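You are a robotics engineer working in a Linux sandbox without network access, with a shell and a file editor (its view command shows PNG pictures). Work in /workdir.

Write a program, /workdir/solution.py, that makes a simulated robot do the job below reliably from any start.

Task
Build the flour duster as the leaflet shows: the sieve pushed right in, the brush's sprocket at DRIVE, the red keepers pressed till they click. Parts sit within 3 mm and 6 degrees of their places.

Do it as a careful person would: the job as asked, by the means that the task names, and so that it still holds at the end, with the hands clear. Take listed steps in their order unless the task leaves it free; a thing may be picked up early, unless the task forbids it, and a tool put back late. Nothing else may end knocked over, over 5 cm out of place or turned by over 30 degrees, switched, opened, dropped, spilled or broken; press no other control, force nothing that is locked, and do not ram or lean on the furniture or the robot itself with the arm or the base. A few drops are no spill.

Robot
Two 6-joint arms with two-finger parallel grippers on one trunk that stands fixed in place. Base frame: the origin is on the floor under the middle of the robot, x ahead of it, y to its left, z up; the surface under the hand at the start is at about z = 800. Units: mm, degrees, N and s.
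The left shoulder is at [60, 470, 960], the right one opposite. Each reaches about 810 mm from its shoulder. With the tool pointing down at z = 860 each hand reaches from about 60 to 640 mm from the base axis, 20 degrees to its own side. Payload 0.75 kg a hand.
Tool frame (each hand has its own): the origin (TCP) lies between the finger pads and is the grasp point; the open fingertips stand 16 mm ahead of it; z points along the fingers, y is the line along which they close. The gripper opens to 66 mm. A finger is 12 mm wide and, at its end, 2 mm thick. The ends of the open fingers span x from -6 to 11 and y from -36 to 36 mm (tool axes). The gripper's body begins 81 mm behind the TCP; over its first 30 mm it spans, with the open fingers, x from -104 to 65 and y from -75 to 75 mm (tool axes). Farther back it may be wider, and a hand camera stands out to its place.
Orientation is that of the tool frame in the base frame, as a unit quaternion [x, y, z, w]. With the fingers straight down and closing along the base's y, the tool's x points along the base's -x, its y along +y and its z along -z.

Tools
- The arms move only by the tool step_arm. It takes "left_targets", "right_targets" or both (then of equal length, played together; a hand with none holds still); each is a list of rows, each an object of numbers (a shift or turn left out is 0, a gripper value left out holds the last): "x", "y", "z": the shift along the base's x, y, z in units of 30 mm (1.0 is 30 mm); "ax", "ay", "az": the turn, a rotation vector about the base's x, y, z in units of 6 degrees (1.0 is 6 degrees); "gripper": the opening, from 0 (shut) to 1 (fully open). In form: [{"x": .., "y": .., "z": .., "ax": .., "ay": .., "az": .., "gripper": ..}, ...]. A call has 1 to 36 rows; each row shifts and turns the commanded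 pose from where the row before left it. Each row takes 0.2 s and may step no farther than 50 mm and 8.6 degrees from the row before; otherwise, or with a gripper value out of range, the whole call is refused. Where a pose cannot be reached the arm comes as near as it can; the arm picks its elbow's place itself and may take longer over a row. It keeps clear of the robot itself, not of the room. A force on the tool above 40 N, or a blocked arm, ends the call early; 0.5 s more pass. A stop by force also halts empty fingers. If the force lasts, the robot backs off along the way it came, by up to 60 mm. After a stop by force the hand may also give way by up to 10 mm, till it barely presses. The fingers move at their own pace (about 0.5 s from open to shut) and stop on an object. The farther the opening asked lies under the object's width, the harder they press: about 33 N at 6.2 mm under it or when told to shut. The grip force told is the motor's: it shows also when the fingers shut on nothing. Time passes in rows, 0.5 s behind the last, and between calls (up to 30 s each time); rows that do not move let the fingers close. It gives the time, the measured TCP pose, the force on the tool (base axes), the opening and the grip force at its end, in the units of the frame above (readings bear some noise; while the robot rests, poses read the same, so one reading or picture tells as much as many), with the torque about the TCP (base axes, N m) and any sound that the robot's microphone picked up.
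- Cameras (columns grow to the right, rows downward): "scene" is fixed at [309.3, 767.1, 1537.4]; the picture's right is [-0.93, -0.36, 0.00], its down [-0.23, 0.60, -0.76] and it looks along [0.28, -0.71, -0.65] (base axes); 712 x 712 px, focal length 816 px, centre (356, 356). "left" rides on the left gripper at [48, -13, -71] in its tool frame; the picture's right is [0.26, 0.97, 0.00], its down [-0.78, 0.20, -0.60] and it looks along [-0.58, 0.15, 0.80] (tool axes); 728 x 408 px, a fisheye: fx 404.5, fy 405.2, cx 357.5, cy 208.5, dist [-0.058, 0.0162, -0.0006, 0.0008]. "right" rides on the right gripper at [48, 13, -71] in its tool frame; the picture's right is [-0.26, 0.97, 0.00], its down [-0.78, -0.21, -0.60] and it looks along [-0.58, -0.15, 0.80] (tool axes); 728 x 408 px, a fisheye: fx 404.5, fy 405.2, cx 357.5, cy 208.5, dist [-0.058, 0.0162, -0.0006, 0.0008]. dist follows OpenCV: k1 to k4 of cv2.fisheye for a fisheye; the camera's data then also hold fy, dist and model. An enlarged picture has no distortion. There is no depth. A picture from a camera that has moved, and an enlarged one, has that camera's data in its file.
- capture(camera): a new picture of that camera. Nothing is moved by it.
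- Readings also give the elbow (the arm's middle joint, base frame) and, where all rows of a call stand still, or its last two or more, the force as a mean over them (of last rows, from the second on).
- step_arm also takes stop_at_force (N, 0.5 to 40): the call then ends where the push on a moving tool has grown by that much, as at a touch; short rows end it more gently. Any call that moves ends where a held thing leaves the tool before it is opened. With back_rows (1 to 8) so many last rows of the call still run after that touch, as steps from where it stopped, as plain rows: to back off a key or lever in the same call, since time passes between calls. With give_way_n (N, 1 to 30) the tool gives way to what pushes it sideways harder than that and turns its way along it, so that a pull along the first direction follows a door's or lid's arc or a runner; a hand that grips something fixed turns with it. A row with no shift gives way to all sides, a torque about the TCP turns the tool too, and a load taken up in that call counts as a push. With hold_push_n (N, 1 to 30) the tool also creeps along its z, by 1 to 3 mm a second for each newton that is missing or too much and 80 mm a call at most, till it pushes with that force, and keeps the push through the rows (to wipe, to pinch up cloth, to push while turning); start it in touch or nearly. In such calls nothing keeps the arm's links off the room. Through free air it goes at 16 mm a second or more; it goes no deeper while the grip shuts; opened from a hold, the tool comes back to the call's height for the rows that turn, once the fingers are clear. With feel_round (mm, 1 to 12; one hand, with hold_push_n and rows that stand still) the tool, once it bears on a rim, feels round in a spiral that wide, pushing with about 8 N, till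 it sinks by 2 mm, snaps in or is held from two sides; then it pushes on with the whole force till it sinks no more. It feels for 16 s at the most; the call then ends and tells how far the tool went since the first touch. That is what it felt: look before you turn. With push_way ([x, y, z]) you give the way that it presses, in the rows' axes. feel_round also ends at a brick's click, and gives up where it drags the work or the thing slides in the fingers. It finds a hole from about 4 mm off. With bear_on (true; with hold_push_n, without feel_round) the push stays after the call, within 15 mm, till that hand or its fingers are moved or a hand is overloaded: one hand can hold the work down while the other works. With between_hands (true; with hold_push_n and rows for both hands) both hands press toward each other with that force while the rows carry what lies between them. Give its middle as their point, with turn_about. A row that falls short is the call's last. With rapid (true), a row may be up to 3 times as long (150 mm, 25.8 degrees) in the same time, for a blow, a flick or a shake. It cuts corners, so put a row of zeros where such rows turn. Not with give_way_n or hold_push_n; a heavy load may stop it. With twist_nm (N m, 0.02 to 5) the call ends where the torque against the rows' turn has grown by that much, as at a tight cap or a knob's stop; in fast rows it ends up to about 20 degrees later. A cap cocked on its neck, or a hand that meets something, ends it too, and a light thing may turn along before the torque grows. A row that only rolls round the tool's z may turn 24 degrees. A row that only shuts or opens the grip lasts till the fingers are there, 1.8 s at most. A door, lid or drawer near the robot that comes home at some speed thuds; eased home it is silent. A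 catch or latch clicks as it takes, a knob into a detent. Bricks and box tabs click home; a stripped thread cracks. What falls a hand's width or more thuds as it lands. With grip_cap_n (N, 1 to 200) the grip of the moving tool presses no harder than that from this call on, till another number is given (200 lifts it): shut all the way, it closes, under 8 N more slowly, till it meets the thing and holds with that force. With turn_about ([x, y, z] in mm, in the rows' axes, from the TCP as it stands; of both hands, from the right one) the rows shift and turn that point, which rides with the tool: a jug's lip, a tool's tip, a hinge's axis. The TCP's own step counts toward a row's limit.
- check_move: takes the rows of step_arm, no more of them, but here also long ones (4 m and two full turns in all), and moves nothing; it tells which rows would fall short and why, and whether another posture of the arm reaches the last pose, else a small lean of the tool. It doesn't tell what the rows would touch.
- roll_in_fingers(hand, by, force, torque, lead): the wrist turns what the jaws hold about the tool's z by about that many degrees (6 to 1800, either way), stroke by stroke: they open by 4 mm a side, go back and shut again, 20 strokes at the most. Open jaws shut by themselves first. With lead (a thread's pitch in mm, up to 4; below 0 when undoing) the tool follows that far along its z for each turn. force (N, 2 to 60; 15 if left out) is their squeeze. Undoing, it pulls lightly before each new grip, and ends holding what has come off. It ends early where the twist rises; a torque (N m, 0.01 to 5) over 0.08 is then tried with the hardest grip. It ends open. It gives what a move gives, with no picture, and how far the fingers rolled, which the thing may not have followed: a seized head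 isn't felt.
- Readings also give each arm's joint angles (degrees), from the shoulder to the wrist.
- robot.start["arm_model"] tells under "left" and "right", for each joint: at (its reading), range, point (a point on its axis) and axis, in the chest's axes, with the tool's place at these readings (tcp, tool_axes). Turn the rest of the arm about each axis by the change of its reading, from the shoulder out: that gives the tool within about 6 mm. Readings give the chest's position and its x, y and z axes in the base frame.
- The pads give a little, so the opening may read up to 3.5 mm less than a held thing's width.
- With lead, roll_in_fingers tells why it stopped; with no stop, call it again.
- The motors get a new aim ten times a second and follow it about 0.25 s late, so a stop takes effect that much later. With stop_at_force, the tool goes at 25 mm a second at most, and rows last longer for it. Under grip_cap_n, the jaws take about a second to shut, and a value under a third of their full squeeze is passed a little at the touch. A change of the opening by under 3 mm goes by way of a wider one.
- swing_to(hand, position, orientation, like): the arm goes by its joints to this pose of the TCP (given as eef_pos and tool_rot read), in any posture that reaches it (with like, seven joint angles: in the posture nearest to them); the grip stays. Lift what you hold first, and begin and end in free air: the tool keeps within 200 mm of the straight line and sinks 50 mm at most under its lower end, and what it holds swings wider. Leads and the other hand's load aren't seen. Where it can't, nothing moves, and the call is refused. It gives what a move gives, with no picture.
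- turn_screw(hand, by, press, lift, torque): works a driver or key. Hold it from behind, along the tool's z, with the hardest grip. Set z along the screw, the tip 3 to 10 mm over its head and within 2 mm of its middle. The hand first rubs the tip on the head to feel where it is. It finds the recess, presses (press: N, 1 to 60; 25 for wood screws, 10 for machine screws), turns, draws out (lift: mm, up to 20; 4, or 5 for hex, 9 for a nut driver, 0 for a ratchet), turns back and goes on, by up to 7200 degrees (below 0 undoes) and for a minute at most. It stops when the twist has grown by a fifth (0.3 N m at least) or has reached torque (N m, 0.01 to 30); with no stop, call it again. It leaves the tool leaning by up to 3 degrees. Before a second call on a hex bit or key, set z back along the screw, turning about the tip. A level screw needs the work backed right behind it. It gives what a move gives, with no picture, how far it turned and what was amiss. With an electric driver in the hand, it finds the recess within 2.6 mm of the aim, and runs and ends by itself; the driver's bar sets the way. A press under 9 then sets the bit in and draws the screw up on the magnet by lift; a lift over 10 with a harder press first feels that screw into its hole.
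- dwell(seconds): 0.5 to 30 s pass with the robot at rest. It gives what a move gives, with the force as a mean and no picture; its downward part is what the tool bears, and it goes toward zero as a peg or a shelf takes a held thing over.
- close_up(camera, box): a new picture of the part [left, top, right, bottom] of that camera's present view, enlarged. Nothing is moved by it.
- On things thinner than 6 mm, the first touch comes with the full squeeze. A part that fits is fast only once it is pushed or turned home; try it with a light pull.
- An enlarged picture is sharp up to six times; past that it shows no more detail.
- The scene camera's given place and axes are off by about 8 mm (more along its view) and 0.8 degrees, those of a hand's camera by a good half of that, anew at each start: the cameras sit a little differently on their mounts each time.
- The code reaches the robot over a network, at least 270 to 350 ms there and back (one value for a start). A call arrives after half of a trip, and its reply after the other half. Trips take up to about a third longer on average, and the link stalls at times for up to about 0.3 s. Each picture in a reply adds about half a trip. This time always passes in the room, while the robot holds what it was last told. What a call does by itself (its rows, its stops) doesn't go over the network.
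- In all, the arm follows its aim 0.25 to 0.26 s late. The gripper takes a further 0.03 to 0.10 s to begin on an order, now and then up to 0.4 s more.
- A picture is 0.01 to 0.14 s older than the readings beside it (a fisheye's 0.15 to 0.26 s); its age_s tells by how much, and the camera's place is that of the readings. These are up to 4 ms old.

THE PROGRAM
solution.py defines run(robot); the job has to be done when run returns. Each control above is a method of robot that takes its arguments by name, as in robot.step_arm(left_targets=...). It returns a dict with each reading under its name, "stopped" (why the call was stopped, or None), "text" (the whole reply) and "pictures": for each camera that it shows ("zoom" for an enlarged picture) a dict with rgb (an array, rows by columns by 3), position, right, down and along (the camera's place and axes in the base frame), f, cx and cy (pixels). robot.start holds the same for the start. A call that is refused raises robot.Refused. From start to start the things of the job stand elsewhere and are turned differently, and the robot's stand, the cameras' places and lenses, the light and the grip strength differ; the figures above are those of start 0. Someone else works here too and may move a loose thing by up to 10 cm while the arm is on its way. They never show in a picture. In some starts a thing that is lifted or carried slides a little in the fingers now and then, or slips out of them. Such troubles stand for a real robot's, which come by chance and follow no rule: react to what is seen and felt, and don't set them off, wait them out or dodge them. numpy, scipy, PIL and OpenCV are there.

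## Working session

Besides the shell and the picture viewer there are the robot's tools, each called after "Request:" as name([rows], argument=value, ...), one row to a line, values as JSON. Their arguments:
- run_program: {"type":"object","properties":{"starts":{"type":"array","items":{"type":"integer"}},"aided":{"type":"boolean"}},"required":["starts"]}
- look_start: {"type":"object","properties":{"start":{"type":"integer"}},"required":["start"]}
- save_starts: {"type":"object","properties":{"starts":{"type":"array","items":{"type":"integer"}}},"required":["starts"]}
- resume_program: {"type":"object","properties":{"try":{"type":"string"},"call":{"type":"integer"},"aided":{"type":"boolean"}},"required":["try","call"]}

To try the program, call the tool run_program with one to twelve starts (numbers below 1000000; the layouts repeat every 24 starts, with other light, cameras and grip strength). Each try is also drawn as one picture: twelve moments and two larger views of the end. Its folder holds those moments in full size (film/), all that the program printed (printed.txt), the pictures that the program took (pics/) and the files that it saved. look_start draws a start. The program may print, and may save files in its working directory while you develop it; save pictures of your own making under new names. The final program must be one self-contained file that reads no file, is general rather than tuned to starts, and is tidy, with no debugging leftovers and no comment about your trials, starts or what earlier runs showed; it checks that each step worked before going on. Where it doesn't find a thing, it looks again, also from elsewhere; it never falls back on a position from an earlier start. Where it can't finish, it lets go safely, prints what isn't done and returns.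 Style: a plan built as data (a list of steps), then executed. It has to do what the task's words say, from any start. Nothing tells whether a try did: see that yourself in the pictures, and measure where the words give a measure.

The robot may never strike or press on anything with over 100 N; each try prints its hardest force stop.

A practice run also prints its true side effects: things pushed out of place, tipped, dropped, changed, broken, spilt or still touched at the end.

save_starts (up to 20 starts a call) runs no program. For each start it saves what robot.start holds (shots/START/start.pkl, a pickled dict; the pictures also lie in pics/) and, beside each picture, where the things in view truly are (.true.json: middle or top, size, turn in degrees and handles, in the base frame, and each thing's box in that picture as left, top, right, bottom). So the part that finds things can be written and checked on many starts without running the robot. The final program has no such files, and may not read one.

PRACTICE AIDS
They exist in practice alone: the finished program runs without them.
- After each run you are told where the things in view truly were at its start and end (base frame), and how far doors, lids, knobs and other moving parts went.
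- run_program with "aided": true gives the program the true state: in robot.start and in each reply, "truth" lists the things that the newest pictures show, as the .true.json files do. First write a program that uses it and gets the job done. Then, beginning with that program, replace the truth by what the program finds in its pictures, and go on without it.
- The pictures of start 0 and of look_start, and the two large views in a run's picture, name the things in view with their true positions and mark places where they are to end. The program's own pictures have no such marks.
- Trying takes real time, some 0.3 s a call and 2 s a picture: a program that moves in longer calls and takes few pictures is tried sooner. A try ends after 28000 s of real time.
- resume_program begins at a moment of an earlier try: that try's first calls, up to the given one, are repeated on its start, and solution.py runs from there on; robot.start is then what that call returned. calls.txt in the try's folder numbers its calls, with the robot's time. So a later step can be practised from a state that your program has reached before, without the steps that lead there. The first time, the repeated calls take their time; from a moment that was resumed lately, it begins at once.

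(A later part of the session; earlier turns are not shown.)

View /workdir/runs/038_start103/film.png

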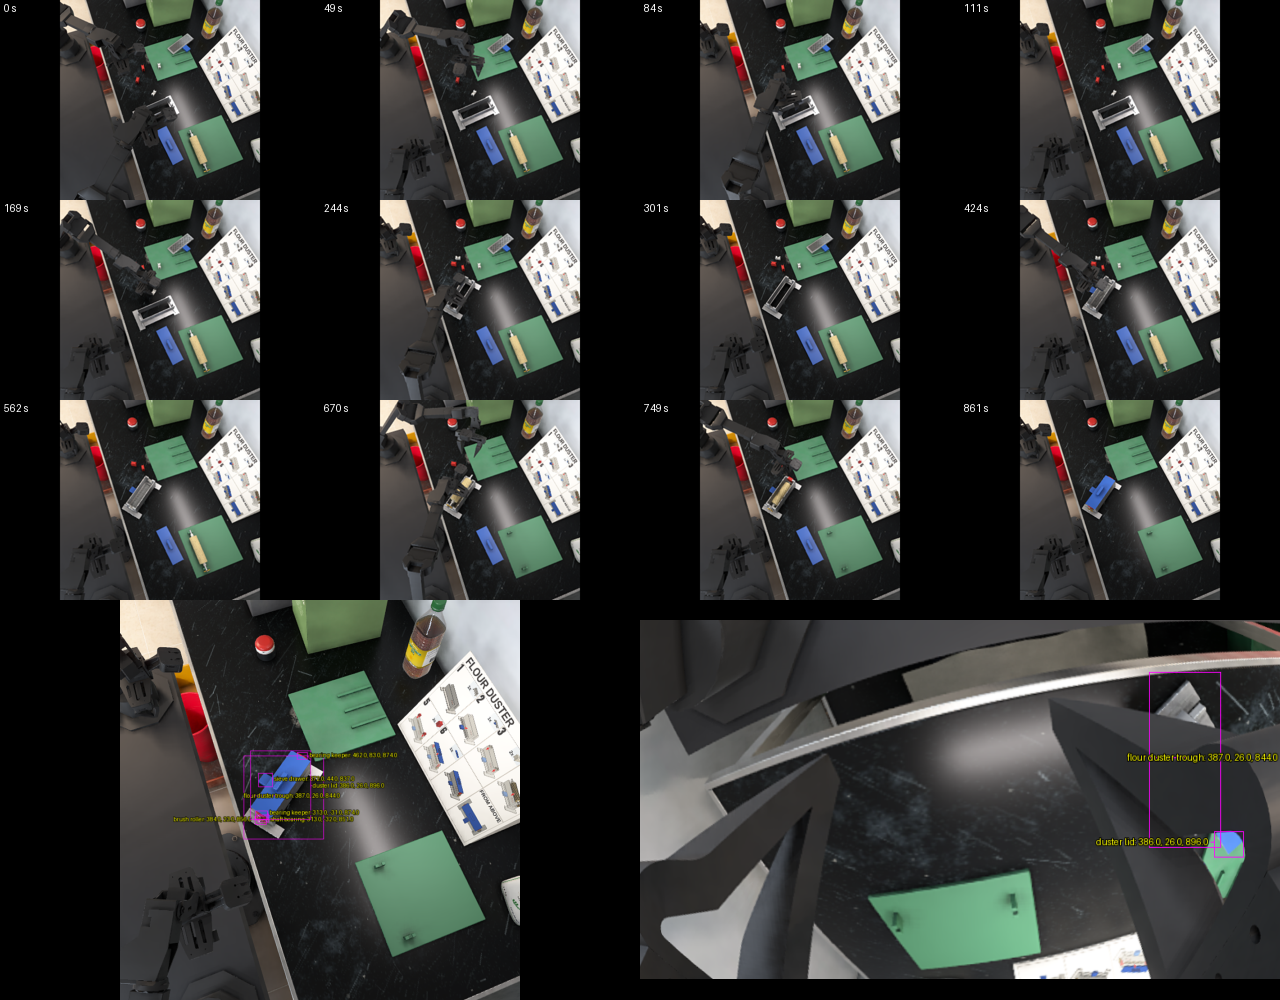

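View /workdir/runs/038_start105/film.png

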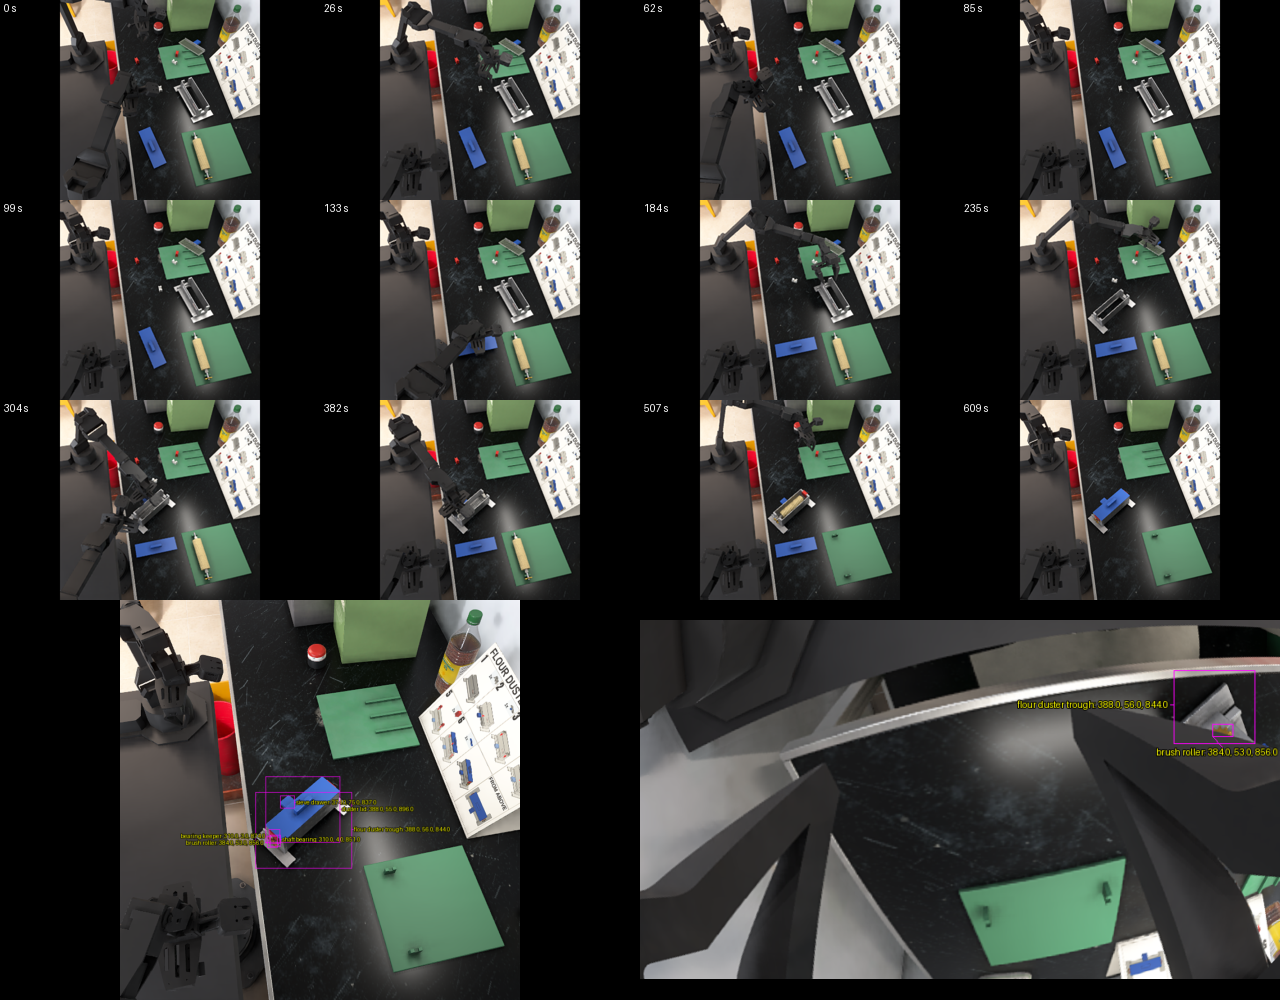

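```bash
cd /workdir && cat runs/038_start103/printed.txt && ls runs/038_start103 && ls runs/038_start103/film && head -30 runs/038_start103/calls.txt && wc -l src/*
```

```text
push the sieve in: the left arm did not get there: stopped in row 8 (left hand): the held thing left the tool; the commanded pose is now the measured one
push the sieve in: the sieve has shifted in the fingers
seat the bearing opposite DRIVE: the bearing is not where it was
lay the brush in: the right arm did not get there: stopped in row 1 (right hand): the held thing left the tool; the commanded pose is now the measured one
lay the brush in: the right arm did not get there: stopped in row 10 (right hand): the held thing left the tool; the commanded pose is now the measured one
The flour duster is built.
calls.txt
film
film.png
pics
printed.txt
solution.py
00_0s.png
01_49s.png
02_84s.png
03_111s.png
04_169s.png
05_244s.png
06_301s.png
07_424s.png
08_562s.png
09_670s.png
10_749s.png
11_861s.png
1 3.1 s step_arm
2 3.4 s capture
3 10.3 s step_arm
4 10.7 s capture
5 17.2 s step_arm
6 20.1 s step_arm
7 20.6 s capture
8 21.9 s close_up
9 23.3 s close_up
10 25.1 s close_up
11 30.0 s step_arm
12 30.4 s close_up
13 34.8 s step_arm
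14 35.2 s close_up
15 41.2 s step_arm
16 41.6 s close_up
17 49.0 s step_arm
18 49.4 s close_up
19 57.3 s step_arm
20 59.8 s step_arm
21 60.2 s capture
22 66.7 s step_arm
23 67.0 s close_up
24 76.9 s step_arm
25 77.3 s close_up
26 84.1 s step_arm
27 84.6 s close_up
28 92.7 s step_arm
29 93.0 s capture
30 94.2 s capture
   210 src/a_geometry.py
   133 src/b_models.py
   337 src/c_vision.py
   241 src/d_arm.py
   364 src/e_world.py
   709 src/f_skills.py
    50 src/g_main.py
     6 src/head.txt
  2050 total
```

```bash
cd /workdir && cat src/d_arm.py src/e_world.py
```

```text
from c_vision import *
# ---------------------------------------------------------------- cameras and arms

UPPER, FORE, WRIST = np.array([59.55, 0, 300]), 300.0, 199.7
LOWEST, HIGHEST = np.array([-150, -95, 33, -110, 14, -168]), np.array([150, 66, 160, 110, 121, 168])
PLAY = np.array([0.14, 0.7, 0.36, 0.13, 0.17, 0.13])
SIDESTEP = np.array([0.5, 0, 0, -0.6, 0, 0.6])
HAND_CORNERS = np.vstack([FINGERS[0].corners + (0, 8, 0), FINGERS[1].corners - (0, 8, 0), PALM.corners])


class Setback(Exception):
    """Something went otherwise than planned."""


TROUBLES = (Setback, ArithmeticError, LookupError, TypeError, ValueError)


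class Link:
    """The robot's controls. It notes the sounds of keepers that click in or pop out."""

    def __init__(self, robot):
        self.robot, self.start, self.heard = robot, robot.start, []

    def call(self, control, **arguments):
        try:
            reply = getattr(self.robot, control)(**arguments)
        except self.robot.Refused as refusal:
            raise Setback('%s was refused: %s' % (control, refusal)) from None
        self.heard += re.findall('snap|click|pop', str(reply.get('heard', '')))
        return reply


def aimed(azimuth, tilt, roll=0.0):
    """The rotation of a tool that points down, tilted towards an azimuth."""
    return rot(Z * azimuth) @ rot(Y * (180 - tilt)) @ rot(Z * roll)


def sunk(T):
    """How far a hand at T must rise to stand clear of the table."""
    return np.maximum(TABLE + 0.6 - (T[..., 2, :3] @ HAND_CORNERS.T).min(-1) - T[..., 2, 3], 0)


def camera_pose(data):
    axes = np.array([data['right'], data['down'], data['along']]).T
    return pose(Rotation.from_matrix(axes).as_matrix(), data['position'])


class Camera:
    """A camera on its carrier. fix is how far it sits from where it is said to be."""

    def __init__(self, link, name):
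        self.link, self.name, self.fix = link, name, np.eye(4)
        data = link.start['pictures'][name]
        self.lens = Picture(data, inverse(self.reading) @ camera_pose(data))

    @property
    def eye(self):
        return apply(self.carrier @ self.fix, self.lens.camera[:3, 3])

    def develop(self, data):
        return Picture(data, self.carrier @ self.fix @ inverse(self.reading) @ camera_pose(data))

    def whole(self):
        return self.develop(self.link.call('capture', camera=self.name)['pictures'][self.name])

    def zoom(self, points):
        """A picture that shows these points as large as it can."""
        size = self.lens.size
        pixels = np.clip(self.lens.project(apply(inverse(self.carrier @ self.fix), points)), 0, size)
        half = np.minimum(max(np.ptp(pixels, axis=0).max() / 2, 60), size / 2)
        if half[0] > 260:
            return self.whole()
        middle = np.clip((pixels.min(0) + pixels.max(0)) / 2, half, size - half)
        frame = [int(v) for v in (*(middle - half), *(middle + half))]
        return self.develop(self.link.call('close_up', camera=self.name, box=frame)['pictures']['zoom'])


class SceneCamera(Camera):
    def __init__(self, link):
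        self.carrier = self.reading = camera_pose(link.start['pictures']['scene'])
        self.joints = None
        super().__init__(link, 'scene')


class Arm(Camera):
    """An arm with its hand and camera. offsets is how far its joints stand from their readings,
    play how far their aims lead them against friction, and push how much farther to press."""

    def __init__(self, link, name, sign):
        self.name, self.sign = name, sign
        self.shoulder = np.array(link.start['chest position']) + (60, 470 * sign, 0)
        self.offsets, self.play, self.push = np.zeros((3, 6))
        self.home = pose(aimed(0, 0), (150, 260 * sign, 1060))
        self.load, self.hold, self.gripped, self.setbacks = None, None, 0.0, 0
        self.read(link.start)
        super().__init__(link, name)

    def read(self, reply):
        self.reading = pose(Rotation.from_quat(reply[self.name + '_tool_rot']).as_matrix(), reply[self.name + '_eef_pos'])
        self.joints = self.backward(self.reading, 0)
        self.width = reply[self.name + '_width']
        self.reply = reply

    @property
    def tcp(self):
        return self.forward(self.joints + self.offsets)

    carrier = tcp

    @property
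    def emptied(self):
        return self.width < min(1.5, self.gripped / 2)

    def solids(self, T=None, opening=None):
        """The hand and what it holds, with the tool at T."""
        T = self.tcp if T is None else T
        load = [(self.load.part.solid, T @ self.hold)] if self.load else []
        return hand_at(T, self.width if opening is None else opening) + load

    def bulk(self, T, opening=None):
        """The hand, what it holds and the forearm, with the tool at T."""
        q = self.backward(T)
        forearm = pose(rot(Z * q[0]) @ rot(Y * (q[1] + q[2])), apply(T, -Z * WRIST))
        return self.solids(T, opening) + [(FOREARM, forearm)]

    def forward(self, q):
        upper = rot(Z * q[0]) @ rot(Y * q[1])
        fore = upper @ rot(Y * q[2])
        R = fore @ rot(Z * q[3]) @ rot(Y * q[4]) @ rot(Z * q[5])
        return pose(R, self.shoulder + upper @ UPPER + fore[:, 2] * FORE + R[:, 2] * WRIST)

    def backward(self, T, least_bend=21):
        """The joint angles for poses; one that is out of reach is drawn in till the elbow is a little bent."""
        x, y, z = T[..., :3, 0], T[..., :3, 1], T[..., :3, 2]
        wrist = T[..., :3, 3] - z * WRIST - self.shoulder
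        upper, crook, height = norm(UPPER), np.arctan2(UPPER[0], UPPER[2]), wrist[..., 2]
        farthest = upper ** 2 + FORE ** 2 + 2 * upper * FORE * np.cos(np.radians(least_bend))
        out = np.minimum(np.hypot(wrist[..., 0], wrist[..., 1]), np.sqrt(np.maximum(farthest - height ** 2, 1)))
        bend = np.arccos(np.clip((out ** 2 + height ** 2 - upper ** 2 - FORE ** 2) / (2 * upper * FORE), -1, 1))
        swing = np.arctan2(wrist[..., 1], wrist[..., 0])
        pitch = np.arctan2(out, height) - np.arctan2(FORE * np.sin(bend), upper + FORE * np.cos(bend)) + bend
        c, s, cp, sp = np.cos(swing), np.sin(swing), np.cos(pitch), np.sin(pitch)

        def in_forearm(v):
            ahead = v[..., 0] * c + v[..., 1] * s
            return ahead * cp - v[..., 2] * sp, v[..., 1] * c - v[..., 0] * s, ahead * sp + v[..., 2] * cp

        zx, zy, zz = in_forearm(z)
        hand = [np.arctan2(zy, zx), np.arccos(np.clip(zz, -1, 1)), np.arctan2(in_forearm(y)[2], -in_forearm(x)[2])]
        return np.degrees(np.stack([swing, pitch - bend - crook, bend + crook, *hand], -1))

    def strain(self, T):
        """How awkward tool poses are; infinite beyond a joint's range or with the hand in the table."""
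        q = self.backward(T, 0) - self.offsets
        tilt = np.degrees(np.arccos(np.clip(-T[..., 2, 2], -1, 1)))
        cost = sum((np.maximum(beyond, 0) / scale) ** 2 for beyond, scale in (
            (75 - q[..., 2], 22), (46 - q[..., 2], 5), (q[..., 2] - 135, 15), (np.abs(q[..., 3]), 60),
            (np.abs(q[..., 4] - 68) - 38, 10), (np.abs(q[..., 5]), 130), (tilt, 45)))
        return np.where(((q > LOWEST) & (q < HIGHEST)).all(-1) & (sunk(T) < 0.1), cost, np.inf)

    def send(self, rows, **options):
        for start in range(0, len(rows), 36):
            self.read(self.link.call('step_arm', **{self.name + '_targets': rows[start:start + 36]}, **options))
            trouble = self.reply['stopped'] or next((self.reply[key] for key in self.reply if 'out of reach' in key), None)
            if trouble:
                self.play, self.push = np.zeros((2, 6))
                raise Setback('the %s arm did not get there: %s' % (self.name, trouble))

    def follow(self, path, opening=None, pressing=False, learning=None, play=0.0):
        """Goes through tool poses, a row each, with the aim led ahead of each moving joint by its play.
        While it is pressing, what each move falls short by is added to the push; else the next move makes
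        up for a share of it, which is learning if that is given. A stretched arm goes slowly."""
        course = np.vstack([self.joints, self.backward(np.array(path)) - self.offsets])
        aim, rows = self.forward(self.joints + self.play + self.push), []
        self.push = self.push * pressing
        for before, target in zip(course, course[1:]):
            play = np.clip(play + 8 * (target - before), -PLAY, PLAY)
            last, aim = aim, self.forward(target + play + self.push)
            step = np.r_[(aim[:3, 3] - last[:3, 3]) / 30, rotvec(aim @ inverse(last)) / 6]
            haste = np.abs(target - before)[:3].max() * 7 / np.clip(min(before[2], target[2]) - 18, 8, 82)
            count = int(max(norm(step[:3]) / 1.6, norm(step[3:]) / 1.4, haste)) + 1
            rows += [dict(zip(('x', 'y', 'z', 'ax', 'ay', 'az'), map(float, step / count))) for _ in range(count)]
        if opening is not None and abs(opening - self.width) > 3:
            rows[0]['gripper'] = opening / WIDE
        self.send(rows + [{'x': 0.0}])
        lead = play + course[-1] - self.joints
        self.play = np.clip(lead, -PLAY, PLAY)
        if pressing:
            self.push += lead - self.play
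        else:
            driven = (course[-1] - course[-3:][0]) * np.sign(play) > 0.4
            self.play += (learning or 0.7 * driven) * (play - self.play)

    def go(self, *poses, pace=12.0, **options):
        """Goes straight from pose to pose, pace millimetres a row."""
        self.follow(straight([self.tcp, *poses], pace), **options)

    def miss(self, T):
        """What the fingertips have yet to go to reach T."""
        return apply(T, TIP) - apply(self.tcp, TIP)

    def reach(self, T, near, tries=3):
        """Corrects till the fingertips are near T or bear on something; along the fingers twice as much will do."""
        for _ in range(tries):
            bearing = -T[:3, 2] @ self.reply[self.name + '_contact_force'] > 16 and self.miss(T) @ T[:3, 2] > 0
            if not bearing and (norm(self.miss(T) @ T[:3, :3] * (1, 1, 0.5)) > near or gap(self.tcp, T)[1] > 1.5):
                self.go(T)

    def home_in(self, T, way, axes, slack):
        """Comes in to T again and again from one side, so that friction acts alike and the miss is taken out,
        till that is within slack along these axes. Gives whether it got there."""
        side = self.forward(self.backward(shift(*-9 * way) @ T) + SIDESTEP)
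        for count in range(14):
            path = straight([self.tcp, side], 12) + [side, blend(side, T, 0.5), T]
            self.follow(path, learning=0.25 + 0.6 / (1 + count))
            if (np.abs(self.miss(T) @ axes) < np.array(slack) * (1 + 0.06 * count)).all():
                return True
        return False

    def feel_in(self, way):
        """Feels round with what is held till it sinks in."""
        self.relax()
        with contextlib.suppress(Setback):
            self.send([{'x': 0.0}] * 2, hold_push_n=8, feel_round=4, push_way=list(map(float, way)))
        self.play = np.zeros(6)

    def relax(self, keep=False):
        """Takes back what the aim leads by, or all of it but the play."""
        self.follow([self.tcp], play=self.play * keep)

    def jaws(self, opening):
        self.send([{'gripper': min(opening / WIDE, 1.0)}])


def straight(poses, pace):
    path = []
    for A, B in zip(poses, poses[1:]):
        distance, angle = gap(A, B)
        count = int(max(distance, 5 * angle) / pace) + 1
        path += [blend(A, B, (k + 1) / count) for k in range(count)]
    return path
from d_arm import *
# ---------------------------------------------------------------- what is where, and how the hands get there

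SURE = 1.3


class Thing:
    """A part on the table. seat is its pose in the trough once it is fitted."""

    def __init__(self, name, part):
        self.name, self.part, self.pose, self.seat, self.latched = name, part, None, None, False
        self.misses, self.rested = collections.Counter(), []

    def cost(self, grip):
        """How unwelcome a grip is, the more so where its like has missed before."""
        return grip.cost + 6 * self.misses[grip.width]

    def near(self, T, distance, angle):
        return any(np.less(gap(self.pose @ twin, T), (distance, angle)).all() for twin in self.part.twins)

    @property
    def middle(self):
        return apply(self.pose, self.part.solid.middle)

    @property
    def solid(self):
        return self.part.solid, self.pose


def around(place, radius):
    return place + radius * np.vstack([np.eye(3), -np.eye(3), unit(box(-1, 1, -1, 1, -1, 1))])


class World:
    def __init__(self, robot):
        self.link = Link(robot)
        self.scene = SceneCamera(self.link)
        self.arms = self.left, self.right = Arm(self.link, 'left', 1), Arm(self.link, 'right', -1)
        self.trough = Thing('trough', TROUGH)
        self.things = [self.trough] + [Thing(name, part) for name, part in (
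            ('lid', LID), ('sieve', SIEVE), ('brush', BRUSH), ('keeper', KEEPER), ('keeper', KEEPER),
            ('bearing', BEARING), ('bearing', BEARING))]
        self.boards, self.fence, self.fingertips, self.front, self.room = [], [], {}, None, None

    # ---- room to move

    def other(self, arm):
        return self.right if arm is self.left else self.left

    def loose(self, *but):
        """The things that are known and in no hand."""
        return [thing for thing in self.things if thing.pose is not None and thing not in but
                and all(arm.load is not thing for arm in self.arms)]

    def obstacles(self, *but):
        return [thing.solid for thing in self.loose(*but)] + [(BOARD, T) for T in self.boards]

    def inset(self, points):
        """How far points lie in from the table's near edge."""
        return (points[..., :2] - self.room[:2, 3]) @ self.room[:2, 0] + 10

    def free_at(self, points, solids):
        """How far points lie from these solids, seen from above."""
        def cells(places):
            return np.clip((places[..., :2] + 1000) / 4, 0, 499).astype(np.int32)

        free = np.ones((500, 500), np.uint8)
        for solid, T in solids:
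            for piece in solid.pieces:
                cv2.fillConvexPoly(free, cv2.convexHull(cells(apply(T, piece))), 0)
        at = cells(points)
        return 4 * cv2.distanceTransform(free, cv2.DIST_L2, 5)[at[..., 1], at[..., 0]]

    def put(self, thing, T):
        """Notes where a thing is; what is fitted goes with the trough."""
        thing.pose = T
        if thing is self.trough:
            self.front = -T[:3, 1]
            for fitted in self.things:
                if fitted.seat is not None:
                    fitted.pose = T @ fitted.seat

    def sweep(self, arm, start, goal, opening):
        """Tool poses on the way to a goal by the joints, swung out as far as it takes to pass the other arm."""
        begin, end, other = arm.backward(start, 0), arm.backward(goal), self.other(arm)
        distance, angle = gap(start, goal)
        ranked = []
< truncated lines 329-344 >
...return 15 - max(clearance(slimmed(solids) + drooped, self.fence, 15), -2)

    def route(self, arm, start, goal, opening):
        """The lowest way to a pose that keeps clear of everything: up, across and down."""
        sweep, ranked = self.sweep(arm, start, goal, opening), []
        corners = corners_of(arm.solids(np.eye(4), opening))
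        obstacles = [thing.solid for thing in self.loose()] + [(BOARD_WITH_RESTS, T) for T in self.boards]
        for height in (18, 45, 62, 85, 110, 135, 170)[gap(start, goal)[0] > 60:]:
            lifts = [max(TABLE + height - apply(T, corners)[:, 2].min(), 0) for T in sweep]
            path = [arm.forward(arm.backward(shift(z=lift) @ T, 21 + min(lift / 6, 13))) for lift, T in zip(lifts, sweep)]
            if height == 170 or all(clearance(arm.solids(T, opening), obstacles, 12) >= 12 for T in path):
                tight = max(self.crowds_fence(arm.solids(T, opening)) for T in path)
                ranked.append((tight + height / 40, path))
                if tight <= 0:
                    break
        path = min(ranked, key=first)[1]
        rise = straight([start, path[0]], 25) + [path[0]] if gap(start, path[0])[0] > 3 else []
        fall = [path[-1]] + straight([path[-1], goal], 20) if gap(path[-1], goal)[0] > 3 else []
        return rise + path[2::2] + fall

    def gets_past(self, arm, goal):
        """Whether a free hand gets to a pose, and home from there, past the other arm with its load."""
        other = self.other(arm)
        busy = other.bulk(other.tcp)
        least = min(clearance(arm.bulk(arm.tcp, WIDE), busy) - 3, 12)
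        return not other.load or all(clearance(arm.bulk(T, WIDE), busy) >= least
                                     for ends in ((arm.tcp, goal), (goal, arm.home)) for T in self.route(arm, *ends, WIDE))

    def travel(self, arm, goal, opening=None, beside_other=False):
        if not beside_other:
            self.park(self.other(arm))
        arm.follow(self.route(arm, arm.tcp, goal, max(opening or 0, arm.width)), opening)

    def park(self, arm):
        if gap(arm.tcp, arm.home)[0] > 40 and not arm.load:
            self.travel(arm, arm.home, beside_other=True)

    def stand_clear(self):
        for arm in self.arms:
            self.park(arm)

    def viewpoints(self, thing, arms, place=None, distance=None, turn_by=50):
        """Tool poses from which a hand's camera sees the thing, the nearest and easiest first, as (arm, pose)."""
        place = thing.middle if place is None else place
        distance = distance or 150 + 1.05 * thing.part.solid.radius
        ranked = []
        for arm, farther in itertools.product(arms, (0, 90, 180)):
            lens = arm.fix @ arm.lens.camera
            target = lens[:3, 3] + (distance + farther) * unit(lens[:3, 2] - 0.22 * lens[:3, 1])
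            azimuths = heading(place - arm.shoulder) + np.arange(-turn_by, turn_by + 1, 25)
            rotations = [aimed(*angles) for angles in itertools.product(azimuths, (-10, 5, 20, 35), (-45, 0, 45))]
            poses = np.array([pose(R, place - R @ target) for R in rotations])
            costs = arm.strain(poses) + np.linalg.norm(poses[:, :3, 3] - arm.tcp[:3, 3], axis=1) / 300 + farther / 9
            costs += np.abs(poses[:, 2, :3] @ unit(target - lens[:3, 3]) + 0.77) * 6
            ranked += [(cost, arm, T) for cost, T in zip(costs, poses) if cost < np.inf and T[0, 3] > 200]
        hiders = [other.solid for other in self.loose(thing) if thing.seat is None or other is not self.trough]
        for _, arm, T in sorted(ranked, key=first):
            eye, other = apply(T, arm.lens.camera[:3, 3]), self.other(arm)
            busy = other.bulk(other.tcp if other.load else other.home)
            hidden = any(solid.hides(apply(inverse(S), [place]), apply(inverse(S), eye), 6)[0]
                         for solid, S in (busy[2:3] if thing is self.trough else hiders))
            if (not hidden and corners_of(arm.solids(T))[:, 2].min() > TABLE + 35
                    and clearance(arm.solids(T, WIDE), self.obstacles() + self.fence, 25) >= 25
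                    and clearance(arm.bulk(T, WIDE), busy, 35) >= 35):
                yield arm, T

    # ---- seeing

    def picture(self, camera, points, *of):
        """A picture of some things, in which the hands and the other things count as hiding them."""
        picture = camera.zoom(points)
        picture.hiders = [thing.solid for thing in self.loose(*of)
                          if angle_between(thing.middle - camera.eye, points.mean(0) - camera.eye) < 50]
        for arm in self.arms:
            if arm is camera or gap(arm.tcp, arm.home)[0] > 40:
                picture.hiders += [entry for entry in arm.solids()[:3 if arm.load in of else 4] if entry[0] is not PALM]
            if arm is camera and arm.load not in of:
                for solid, T in arm.solids()[:2]:
                    picture.cover(solid.pieces[:1], T)
        return picture

    def spot(self, thing, camera, place, span):
        """Looks for a thing within span of a place. Gives the rating and the pose."""
        picture = self.picture(camera, around(place, thing.part.solid.radius * 0.9 + span), thing)
        score, T = recognise(thing.part, picture, place, span)
        if thing.part in SMALL:
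            score *= ramp(share_shown(thing.part.solid, picture, T), 0.3, 0.9)
        return score, thing.part.tidy(T)

    def grounded(self, part, T, eye):
        """A pose seen from afar, slid along the view till the part rests on the table or on a board."""
        ray = T[:3, 3] - eye
        on_board = any(np.abs(apply(inverse(board), T[:3, 3])[:2]).max() < 131 for board in self.boards)
        return pose(None, ray * (TABLE + 8 * on_board - apply(T, part.solid.corners)[:, 2].min()) / ray[2]) @ T

    def overviews(self):
        """The scene camera, then the hand cameras from above the table."""
        self.stand_clear()
        yield self.scene
        for y, x, tilt in ((200, 330, 0), (-200, 330, 0), (-380, 400, 5), (400, 400, 5), (60, 300, -20), (380, 270, -25),
                           (-300, 270, -25), (130, 480, 10), (-130, 480, 10)):
            arm = self.left if y > 0 else self.right
            if not arm.load:
                self.travel(arm, pose(aimed(0, tilt), (x, y, 1050)))
                yield arm

    def leads(self, thing, picture):
        """Places in a picture where the thing may be, the likeliest first."""
        part = thing.part
        if part is TROUGH:
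            places = [np.array([x, y, TABLE + 46.0]) for x in (420, 540, 660) for y in (-120, 0, 120)]
            found = [search(part, picture, place, 70, part.rotations[:30])[0] for place in places
                     if picture.shows(picture.project(place))]
        else:
            taken = [picture.project(other.middle) for other in self.loose() if other.part is part]
            found = [search(part, picture, place, 50 if part.solid.radius > 50 else 10, part.rotations[::2])[0]
                     for place in blobs(part, picture)[:12]
                     if all(norm(picture.project(place) - at) > 18 * picture.scale(place) for at in taken)]
        return [apply(T, part.solid.middle) for _, T in sorted(found, key=first, reverse=True)[:3]]

    def survey(self, things):
        """Finds those of these things whose place is not known."""
        cameras = self.overviews()
        while missing := [thing for thing in things if thing.pose is None]:
            camera = next(cameras, None)
            if camera is None:
                raise Setback('the %s is nowhere to be seen' % missing[0].name)
            picture = camera.whole()
            for thing in missing:
                for place in self.leads(thing, picture):
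                    score, T = self.spot(thing, camera, place, 0.25 * thing.part.solid.radius + 8)
                    T = self.stood(T, camera.eye) if thing is self.trough else self.grounded(thing.part, T, camera.eye)
                    if score > SURE and all(norm(T[:3, 3] - other.pose[:3, 3]) > 20
                                            for other in self.loose() if other.part is thing.part):
                        self.put(thing, T)
                        break

    def examine(self, thing):
        """Takes a close look at a thing with a hand's camera; if it is gone, it is sought anew."""
        for _ in range(3):
            self.survey([thing])
            tried = []
            for arm, T in self.viewpoints(thing, [arm for arm in self.arms if not arm.load]):
                if all(gap(T, earlier)[1] > 35 for earlier in tried) and self.gets_past(arm, T):
                    tried.append(T)
                    self.travel(arm, T, WIDE)
                    score, found = self.spot(thing, arm, thing.middle, 30)
                    if score > SURE or score > 0.9 and thing.near(found, 12, 5):
                        return self.put(thing, self.stood(found, arm.eye) if thing is self.trough else found)
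                    if len(tried) == 2 or score < 0.9:
                        break
            thing.pose = None
        raise Setback('the %s cannot be made out' % thing.name)

    def stood(self, T, eye):
        """The trough's pose level on the table, its front on the side where it is known to be."""
        ray = apply(T, TROUGH.solid.middle) - eye
        middle = eye + ray * (TABLE + TROUGH.solid.middle[2] - eye[2]) / ray[2]
        T = flat(middle[0], middle[1], TABLE, heading(T[:, 0]))
        return T @ HALF_TURN if self.front is not None and T[:3, 1] @ self.front > 0 else T

    # ---- calibration

    def align_camera(self, arm):
        """Measures where a hand's camera sits, from its open fingers seen against the wall."""
        for tilt in (62, 75, 50):
            self.travel(arm, pose(aimed(0, tilt), (380, 200 * arm.sign, 1080)), WIDE, beside_other=True)
            picture = arm.zoom(apply(arm.tcp, FINGER_EDGES.points))
            T, _ = best_of(free_fit(FINGER_EDGES, picture, arm.tcp @ shift(*offset), (5, 6, 0.1, 0.1))
                           for offset in [(0, 0, 0), *box(-9, 9, -9, 9, -9, 9)])
            T, score = free_fit(FINGER_EDGES, picture, pose(arm.tcp[:3, :3], T[:3, 3]), (3, 3, 0.3, 0.3))
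            if score > 0.5:
                arm.fix = inverse(T) @ arm.tcp @ arm.fix
                self.fingertips[arm.name] = apply(inverse(arm.fix), PAD)
                return
        raise Setback('the %s fingers cannot be made out' % arm.name)

    def measure_arms(self):
        """Looks at the trough from many sides to learn how far joints and cameras are off."""
        self.survey([self.trough])
        sightings, votes = [], 0

        def note(camera, span):
            score, T = self.spot(self.trough, camera, self.trough.middle, span)
            if score < 1.15:
                return 0
            same = gap(T, self.trough.pose)[1] < 90
            sightings.append((camera, camera.joints, inverse(camera.carrier @ camera.fix) @ (T if same else T @ HALF_TURN)))
            if self.calibrate(sightings) > 2.5:
                self.trough.pose = None
                raise Setback('the views of the trough disagree')
            return 1 if same else -1

        votes += note(self.scene, 30)
        for arm in self.arms:
            easy = (T for _, T in self.viewpoints(self.trough, [arm], turn_by=75) if arm.strain(T) < 5)
            views = list(itertools.islice(easy, 36))
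            if not views:
                raise Setback('the %s hand finds no place to look from' % arm.name)
            joints, taken, good = arm.backward(np.array(views)) * (2, 1, 1, 1, 1, 0.5), [0], 0
            while good < 4 and len(taken) < 9:
                self.travel(arm, views[taken[-1]])
                vote = note(arm, 40 if good else 70)
                votes, good = votes + vote, good + abs(vote)
                taken.append(np.linalg.norm(joints[:, None] - joints[taken], axis=2).min(1).argmax())
            if good < 4:
                self.trough.pose = None
                raise Setback('the trough is not where it was')
        if votes < 0:
            self.put(self.trough, self.trough.pose @ HALF_TURN)

    def calibrate(self, sightings):
        """Chooses the joint offsets, the cameras' fixes and the trough's pose that explain the
        sightings best. Gives the misfit that is left, in standard errors."""
        cameras, start = [*self.arms, self.scene], self.trough.pose
        doubts = np.r_[np.tile([1.5, 0.4, 0.4, 3, 1.5, 2.5], 2), np.tile([5, 5, 5, 0.25, 0.25, 0.25], 2),
                       10, 10, 18, 0.8, 0.8, 0.8, 200, 200, 30]

        def misfits(values):
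            values = values * doubts
            self.left.offsets, self.right.offsets = values[:6], values[6:12]
            for camera, fix in zip(cameras, values[12:30].reshape(3, 6)):
                camera.fix = nudge(np.eye(4), fix)
            self.put(self.trough, start @ flat(*values[30:32], 0, values[32]))
            rows = []
            for camera, joints, seen in sightings:
                carrier = camera.carrier if joints is None else camera.forward(joints + camera.offsets)
                expected = inverse(carrier @ camera.fix) @ self.trough.pose
                ray = apply(seen, TROUGH.solid.middle) - camera.lens.camera[:3, 3]
                miss = apply(expected, TROUGH.solid.middle) - apply(seen, TROUGH.solid.middle)
                depth = miss @ unit(ray)
                rows.append(np.r_[(miss - depth * unit(ray)) / (0.001 * norm(ray)), depth / (0.004 * norm(ray)),
                                  rotvec(inverse(seen) @ expected) / 0.25])
            rows += [(apply(arm.fix, self.fingertips[arm.name]) - PAD) / 0.15 for arm in self.arms]
            return np.concatenate(rows)

        def all_misfits(values):
            return np.r_[misfits(values), values]

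        values = least_squares(all_misfits, np.zeros(33), max_nfev=6).x
        values = least_squares(all_misfits, values, loss='soft_l1', f_scale=1.5, max_nfev=10).x
        return float(np.sqrt(np.mean(misfits(values) ** 2)))

    def find_parts(self):
        """Finds the boards, all parts and the table's corner, by which the stores on the table go."""
        self.stand_clear()
        self.room = table_in(self.scene.whole())
        for y in (-320, -390):
            if self.room is None:
                self.travel(self.right, pose(aimed(0, -25), (270, y, 1050)))
                self.room = table_in(self.right.whole())
        for camera in self.overviews():
            seen = boards_in(camera.whole())
            self.boards += [T for T in seen if all(gap(T, known)[0] > 150 for known in self.boards)]
            if len(self.boards) > 1:
                break
        else:
            raise Setback('the boards are nowhere to be seen')
        if self.room is None:
            self.room = shift(*max(self.boards, key=lambda T: T[1, 3])[:3, 3] - LEFT_BOARD)
        self.fence = [(STORES, self.room)]
        self.survey(self.things)
```

```bash
cd /workdir && awk '$2>415 && $2<570' runs/038_start103/calls.txt | tr '\n' ';' ; ls runs/038_start103/pics | grep png | tr '\n' ' '
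```

```text
167 416.2 s step_arm;168 416.6 s close_up;169 423.8 s step_arm;170 426.5 s step_arm;171 426.9 s close_up;172 431.9 s step_arm;173 432.4 s close_up;174 433.9 s step_arm;175 435.0 s step_arm;176 438.2 s step_arm;177 438.6 s close_up;178 443.0 s step_arm;179 443.3 s close_up;180 448.9 s step_arm;181 449.3 s capture;182 450.8 s close_up;183 455.8 s step_arm;184 456.2 s close_up;185 460.5 s step_arm;186 460.9 s close_up;187 462.9 s step_arm;188 464.2 s step_arm;189 465.9 s step_arm;190 467.2 s step_arm;191 468.5 s step_arm;192 470.0 s step_arm;193 474.1 s step_arm;194 474.4 s close_up;195 478.3 s step_arm;196 480.4 s step_arm;197 482.6 s step_arm;198 484.6 s step_arm;199 486.7 s step_arm;200 488.6 s step_arm;201 490.1 s step_arm;202 492.8 s step_arm;203 494.1 s step_arm;204 495.6 s step_arm;205 497.7 s step_arm;206 498.1 s close_up;207 503.3 s step_arm;208 503.7 s close_up;209 510.4 s step_arm;210 510.7 s close_up;211 512.8 s step_arm;212 514.0 s step_arm;213 515.3 s step_arm;214 516.5 s step_arm;215 518.4 s step_arm;216 519.8 s step_arm;217 521.1 s step_arm;218 522.3 s step_arm;219 523.8 s step_arm;220 528.4 s step_arm;221 528.8 s close_up;222 532.6 s step_arm;223 534.6 s step_arm;224 536.5 s step_arm;225 538.3 s step_arm;226 540.4 s step_arm;227 542.5 s step_arm;228 544.4 s step_arm;229 546.3 s step_arm;230 548.2 s step_arm;231 550.9 s step_arm;232 552.2 s step_arm;233 553.5 s step_arm;234 555.6 s step_arm;235 556.0 s close_up;236 561.6 s step_arm;237 565.0 s step_arm;238 565.4 s close_up;000_left.png 000_right.png 000_scene.png 002_left.png 005_right.png 009_scene.png 010_zoom.png 011_zoom.png 012_zoom.png 015_zoom.png 017_zoom.png 020_zoom.png 023_zoom.png 027_right.png 030_zoom.png 033_zoom.png 036_zoom.png 039_scene.png 040_scene.png 041_scene.png 042_zoom.png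 043_zoom.png 044_zoom.png 045_zoom.png 047_zoom.png 048_zoom.png 050_zoom.png 053_zoom.png 056_zoom.png 063_zoom.png 071_zoom.png 074_zoom.png 083_zoom.png 093_right.png 111_zoom.png 113_right.png 124_zoom.png 128_zoom.png 130_left.png 145_zoom.png 147_scene.png 148_zoom.png 150_zoom.png 152_left.png 163_left.png 167_zoom.png 171_left.png 178_zoom.png 181_left.png 189_zoom.png 195_zoom.png 200_zoom.png 204_zoom.png 206_zoom.png 210_zoom.png 212_zoom.png 215_scene.png 216_zoom.png 218_zoom.png 220_zoom.png 229_zoom.png 241_zoom.png 244_zoom.png 246_zoom.png 257_zoom.png 272_zoom.png 276_zoom.png 278_right.png 290_zoom.png 293_scene.png 294_zoom.png 296_zoom.png 298_right.png 311_zoom.png 313_scene.png 314_zoom.png 316_zoom.png 318_right.png 325_zoom.png 328_zoom.png 335_zoom.png 338_zoom.png 341_zoom.png 344_zoom.png 352_zoom.png 366_zoom.png 368_zoom.png 370_zoom.png 378_zoom.png 387_zoom.png 389_zoom.png 392_zoom.png 394_right.png 401_zoom.png 404_zoom.png 410_zoom.png 413_zoom.png 
```

```bash
cd /workdir && sed -n 72,102p src/e_world.py; grep -n "STORES\|LEFT_BOARD\|FOREARM\|PALM\|def hand_at" src/*.py; cat src/b_models.py | sed -n 60,133p
```

```text
        return 4 * cv2.distanceTransform(free, cv2.DIST_L2, 5)[at[..., 1], at[..., 0]]

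    def put(self, thing, T):
        """Notes where a thing is; what is fitted goes with the trough."""
        thing.pose = T
        if thing is self.trough:
            self.front = -T[:3, 1]
            for fitted in self.things:
                if fitted.seat is not None:
                    fitted.pose = T @ fitted.seat

    def sweep(self, arm, start, goal, opening):
        """Tool poses on the way to a goal by the joints, swung out as far as it takes to pass the other arm."""
        begin, end, other = arm.backward(start, 0), arm.backward(goal), self.other(arm)
        distance, angle = gap(start, goal)
        ranked = []
        for swing in (0, 8, 16, 26, 38):
            rows = int(max(distance / 33, angle / 7, np.abs(end - begin).max() / 8) + swing / 2) + 1
            course = np.linspace(begin, end, 2 * rows + 1)
            course[:, 0] += arm.sign * swing * np.minimum(4 * (0.5 - np.abs(np.linspace(-0.5, 0.5, len(course)))), 1)
            poses = [arm.forward(q) for q in course]
            nearby = other.bulk(other.tcp) + self.fence * bool(swing)
            crowding = np.mean([22 - max(clearance(arm.bulk(T, opening), nearby, 22), 0) for T in poses])
            ranked.append((crowding + swing / 100, poses))
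            if crowding == 0 or distance < 60 and angle < 20:
                break
        return min(ranked, key=first)[1]

    def crowds_fence(self, solids):
        """By how much a hand comes too near the stores. Its load may droop in the fingers."""
        drooped = [(solid, shift(z=-0.4 * solid.radius) @ T) for solid, T in solids[3:]]
src/b_models.py:11:PALM = Solid([box(-104, 65, -75, 75, -200, -81), box(-35, 35, -75, 75, -81, -76), box(32, 60, -32, 32, -81, -68)], step=12)
src/b_models.py:12:SLIM_PALM = Solid([box(-36, 36, -75, 75, -110, -30), box(-104, 0, -28, 28, -160, -85), box(0, 65, -30, 30, -105, -68),
src/b_models.py:14:FOREARM = Solid([box(-50, 50, -50, 50, -300, 50)], step=15)
src/b_models.py:18:LEFT_BOARD = (390, 857, 0)
src/b_models.py:19:STORES = Solid([box(377, 690, 1113, 1357, 0, 243), box(250, 377, 1097, 1197, 0, 70)], step=30)
src/b_models.py:22:def hand_at(T, opening):
src/b_models.py:23:    return [(FINGERS[0], T @ shift(y=opening / 2)), (FINGERS[1], T @ shift(y=-opening / 2)), (PALM, T)]
src/b_models.py:28:    return [(SLIM_PALM if solid is PALM else solid, T) for solid, T in solids]
src/d_arm.py:8:HAND_CORNERS = np.vstack([FINGERS[0].corners + (0, 8, 0), FINGERS[1].corners - (0, 8, 0), PALM.corners])
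src/d_arm.py:124:        return self.solids(T, opening) + [(FOREARM, forearm)]
src/e_world.py:178:                picture.hiders += [entry for entry in arm.solids()[:3 if arm.load in of else 4] if entry[0] is not PALM]
src/e_world.py:362:            self.room = shift(*max(self.boards, key=lambda T: T[1, 3])[:3, 3] - LEFT_BOARD)
src/e_world.py:363:        self.fence = [(STORES, self.room)]
src/f_skills.py:50:        palm = [(SLIM_PALM, T @ grip.pose @ shift(z=z)) for z in (0, -BEFORE)]
        if not self.round:
            return T
        side = unit(np.cross(Z, T[:3, 0]))
        return pose(np.array([T[:3, 0], side, np.cross(T[:3, 0], side)]).T, T[:3, 3])


def slider(top):
    """The flanges and core that bearings and keepers share, chamfered at the foot."""
    flange = prism(1, -16, 16, [(7.6, 0), (5.7, 0), (4.4, 1.3), (4.4, top), (7.6, top)])
    core = prism(0, -4.4, 4.4, [(side * y, z) for side in (1, -1) for y, z in ((10.3, 0), (11.6, 1.3), (11.6, top))])
    return mirrored([flange], X) + [core]


UPRIGHT, HALF_TURN = np.eye(3), turn(Z, 180)
LYING = [rot(Y * 90), rot(X * 90)]
ANY_WAY = (turns([UPRIGHT, rot(X * 180)] + [rot(axis * 20) for axis in (X, -X, Y, -Y)], 15, 180) + turns(LYING, 15))
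ALL_ROUND = np.arange(-180, 180, 7.5)
ASLANT = [tilt for tilt in ALL_ROUND if 29 < abs(tilt) % 180 < 151]
FROM_ABOVE = np.arange(-52.5, 53, 7.5)

TROUGH = Part(
    mirrored([box(90, 98, 12, 31, 42.3, 88)], X, Y)
    + mirrored([box(88, 120, -60, 60, 5, 10), box(90, 98, -31, 31, 10, 42.3), box(85, 90, -28, 28, 27.4, 29.8),
                box(85, 90, -28, 28, 33.2, 34.8), prism(2, 24.7, 36.2, [(90, -31), (98, -31), (98, -52), (94, -52)])], X)
    + [box(-90, 90, 28, 31, 22.7, 88), box(-90, 90, -31, -28, 37, 88),
       prism(0, -90, 90, [(-28, 27), (-28, 29.8), (-37, 29.8), (-52.5, 26.3), (-52, 23.5)])],
    None, 0, turns([UPRIGHT], 6),
    grips([(x, 0, 79) for x in (-40, 0, 40)], Y, 62, FROM_ABOVE)
    + grips([(x, y, 79) for x in (-35, 0, 35) for y in (-29.5, 29.5)], Y, 3, FROM_ABOVE, 2, spare=20)
    + grips([(x, y, 79) for x in (-66, 66) for y in (-29.5, 29.5)], Y, 3, FROM_ABOVE, 3, spare=20)
    + grips([(x, y, 79) for x in (-94, 94) for y in (-20, 20)], X, 8, FROM_ABOVE, 4),
    lookalikes=[rot(Z * 180)])

SIEVE = Part(
    [prism(2, 0.5, 3.2, [(side * x, y) for side in (1, -1) for x, y in ((89, -7.3), (89, 47.5), (86, 51.3))]),
     box(-85.8, 85.8, -10.3, -7.3, 0.5, 11.9), box(-15.8, 15.8, -51.2, -10.3, 1.1, 12.6)],
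    [None, None, 'blue'], 1600, turns([UPRIGHT], 7.5),
    grips([(0, y, 9) for y in (-38, -28)], X, 32, FROM_ABOVE)
    + grips([(x, -8.8, 12) for x in (-72, -45, 45, 72)], Y, 3, FROM_ABOVE, 8, spare=14))

BEARING = Part(
    slider(10) + mirrored([box(4.4, 7.6, 6.46, 16, 10, 18.2)], X, Y)
    + mirrored([prism(0, -4.4, 4.4, [(4.33, 10), (11.6, 10), (11.6, 18.2), (6.33, 18.2), (4.33, 15.5)])], Y),
    'white', 550, ANY_WAY,
    grips([(0, 0, 7.5)], X, 15.2, ALL_ROUND) + grips([(0, 0, 9.3)], X, 15.2, ALL_ROUND, 1)
    + grips([(0, 0, 9.3)], Y, 32, ASLANT, 2) + grips([(-7, 0, 9.3), (7, 0, 9.3)], Y, 32, ASLANT, 7)
    + grips([(0, 0, 15)], X, 15.2, FROM_ABOVE, 7) + grips([(0, 0, 15)], Y, 32, FROM_ABOVE, 7),
    1.0, [HALF_TURN], [rot(X * 180), rot(Y * 180)], LYING)

KEEPER = Part(
    slider(27), 'red', 900, ANY_WAY,
    grips([(0, 0, 22.5)], X, 15.2, FROM_ABOVE) + grips([(0, 0, 13.5)], X, 15.2, ALL_ROUND, 1)
    + grips([(0, 0, 13.5)], Y, 32, ASLANT, 2) + grips([(-7, 0, 13.5), (7, 0, 13.5)], Y, 32, ASLANT, 7)
    + grips([(0, 0, 19)], Y, 32, FROM_ABOVE, 7),
    1.0, [HALF_TURN], [rot(X * 180), rot(X * 90), rot(X * -90)], LYING)

BRUSH = Part(
    [rod(-70, 70, 20.6), rod(-84.1, 84.1, 7), rod(-106.8, 116.2, 4), rod(107.5, 111, 17)],
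    ['tan', None, None, 'gold'], 5700, turns([UPRIGHT], 7.5),
    [grip for roll in (0, -20, 20, -40, 40)
     for grip in grips([(0, 0, 0)], rot(X * roll) @ Y, 41.2, FROM_ABOVE, abs(roll) / 10, rot(X * roll) @ -Z, 20)],
    lookalikes=[rot(Z * 180)], round_=True)

SPROCKET_GRIPS = grips([(109.3, 0, 1)], Y, 34, FROM_ABOVE, spare=14)

LID = Part(
    [box(-99, 99, -32, 32, 8, 11), bevelled(1.5, -27, 27, -6.8, 6.8, 10, 32),
     np.vstack([box(-85.6, 85.6, -27.4, 27.4, 2.4, 8), box(-83.2, 83.2, -25, 25, 0, 0)[::2]])],
    'blue', 10000, turns([UPRIGHT], 7.5, 180),
    grips([(0, 0, 19.5)], Y, 13.6, FROM_ABOVE, spare=20) + grips([(x, 0, 20) for x in (-16, 16)], Y, 13.6, FROM_ABOVE, 2)
    + grips([(0, 0, 19.5)], X, 54, FROM_ABOVE, 2) + grips([(0, 0, 22)], X, 54, FROM_ABOVE, 4),
    twins=[HALF_TURN])

SMALL, LAID = (BEARING, KEEPER), (BRUSH, LID)
```

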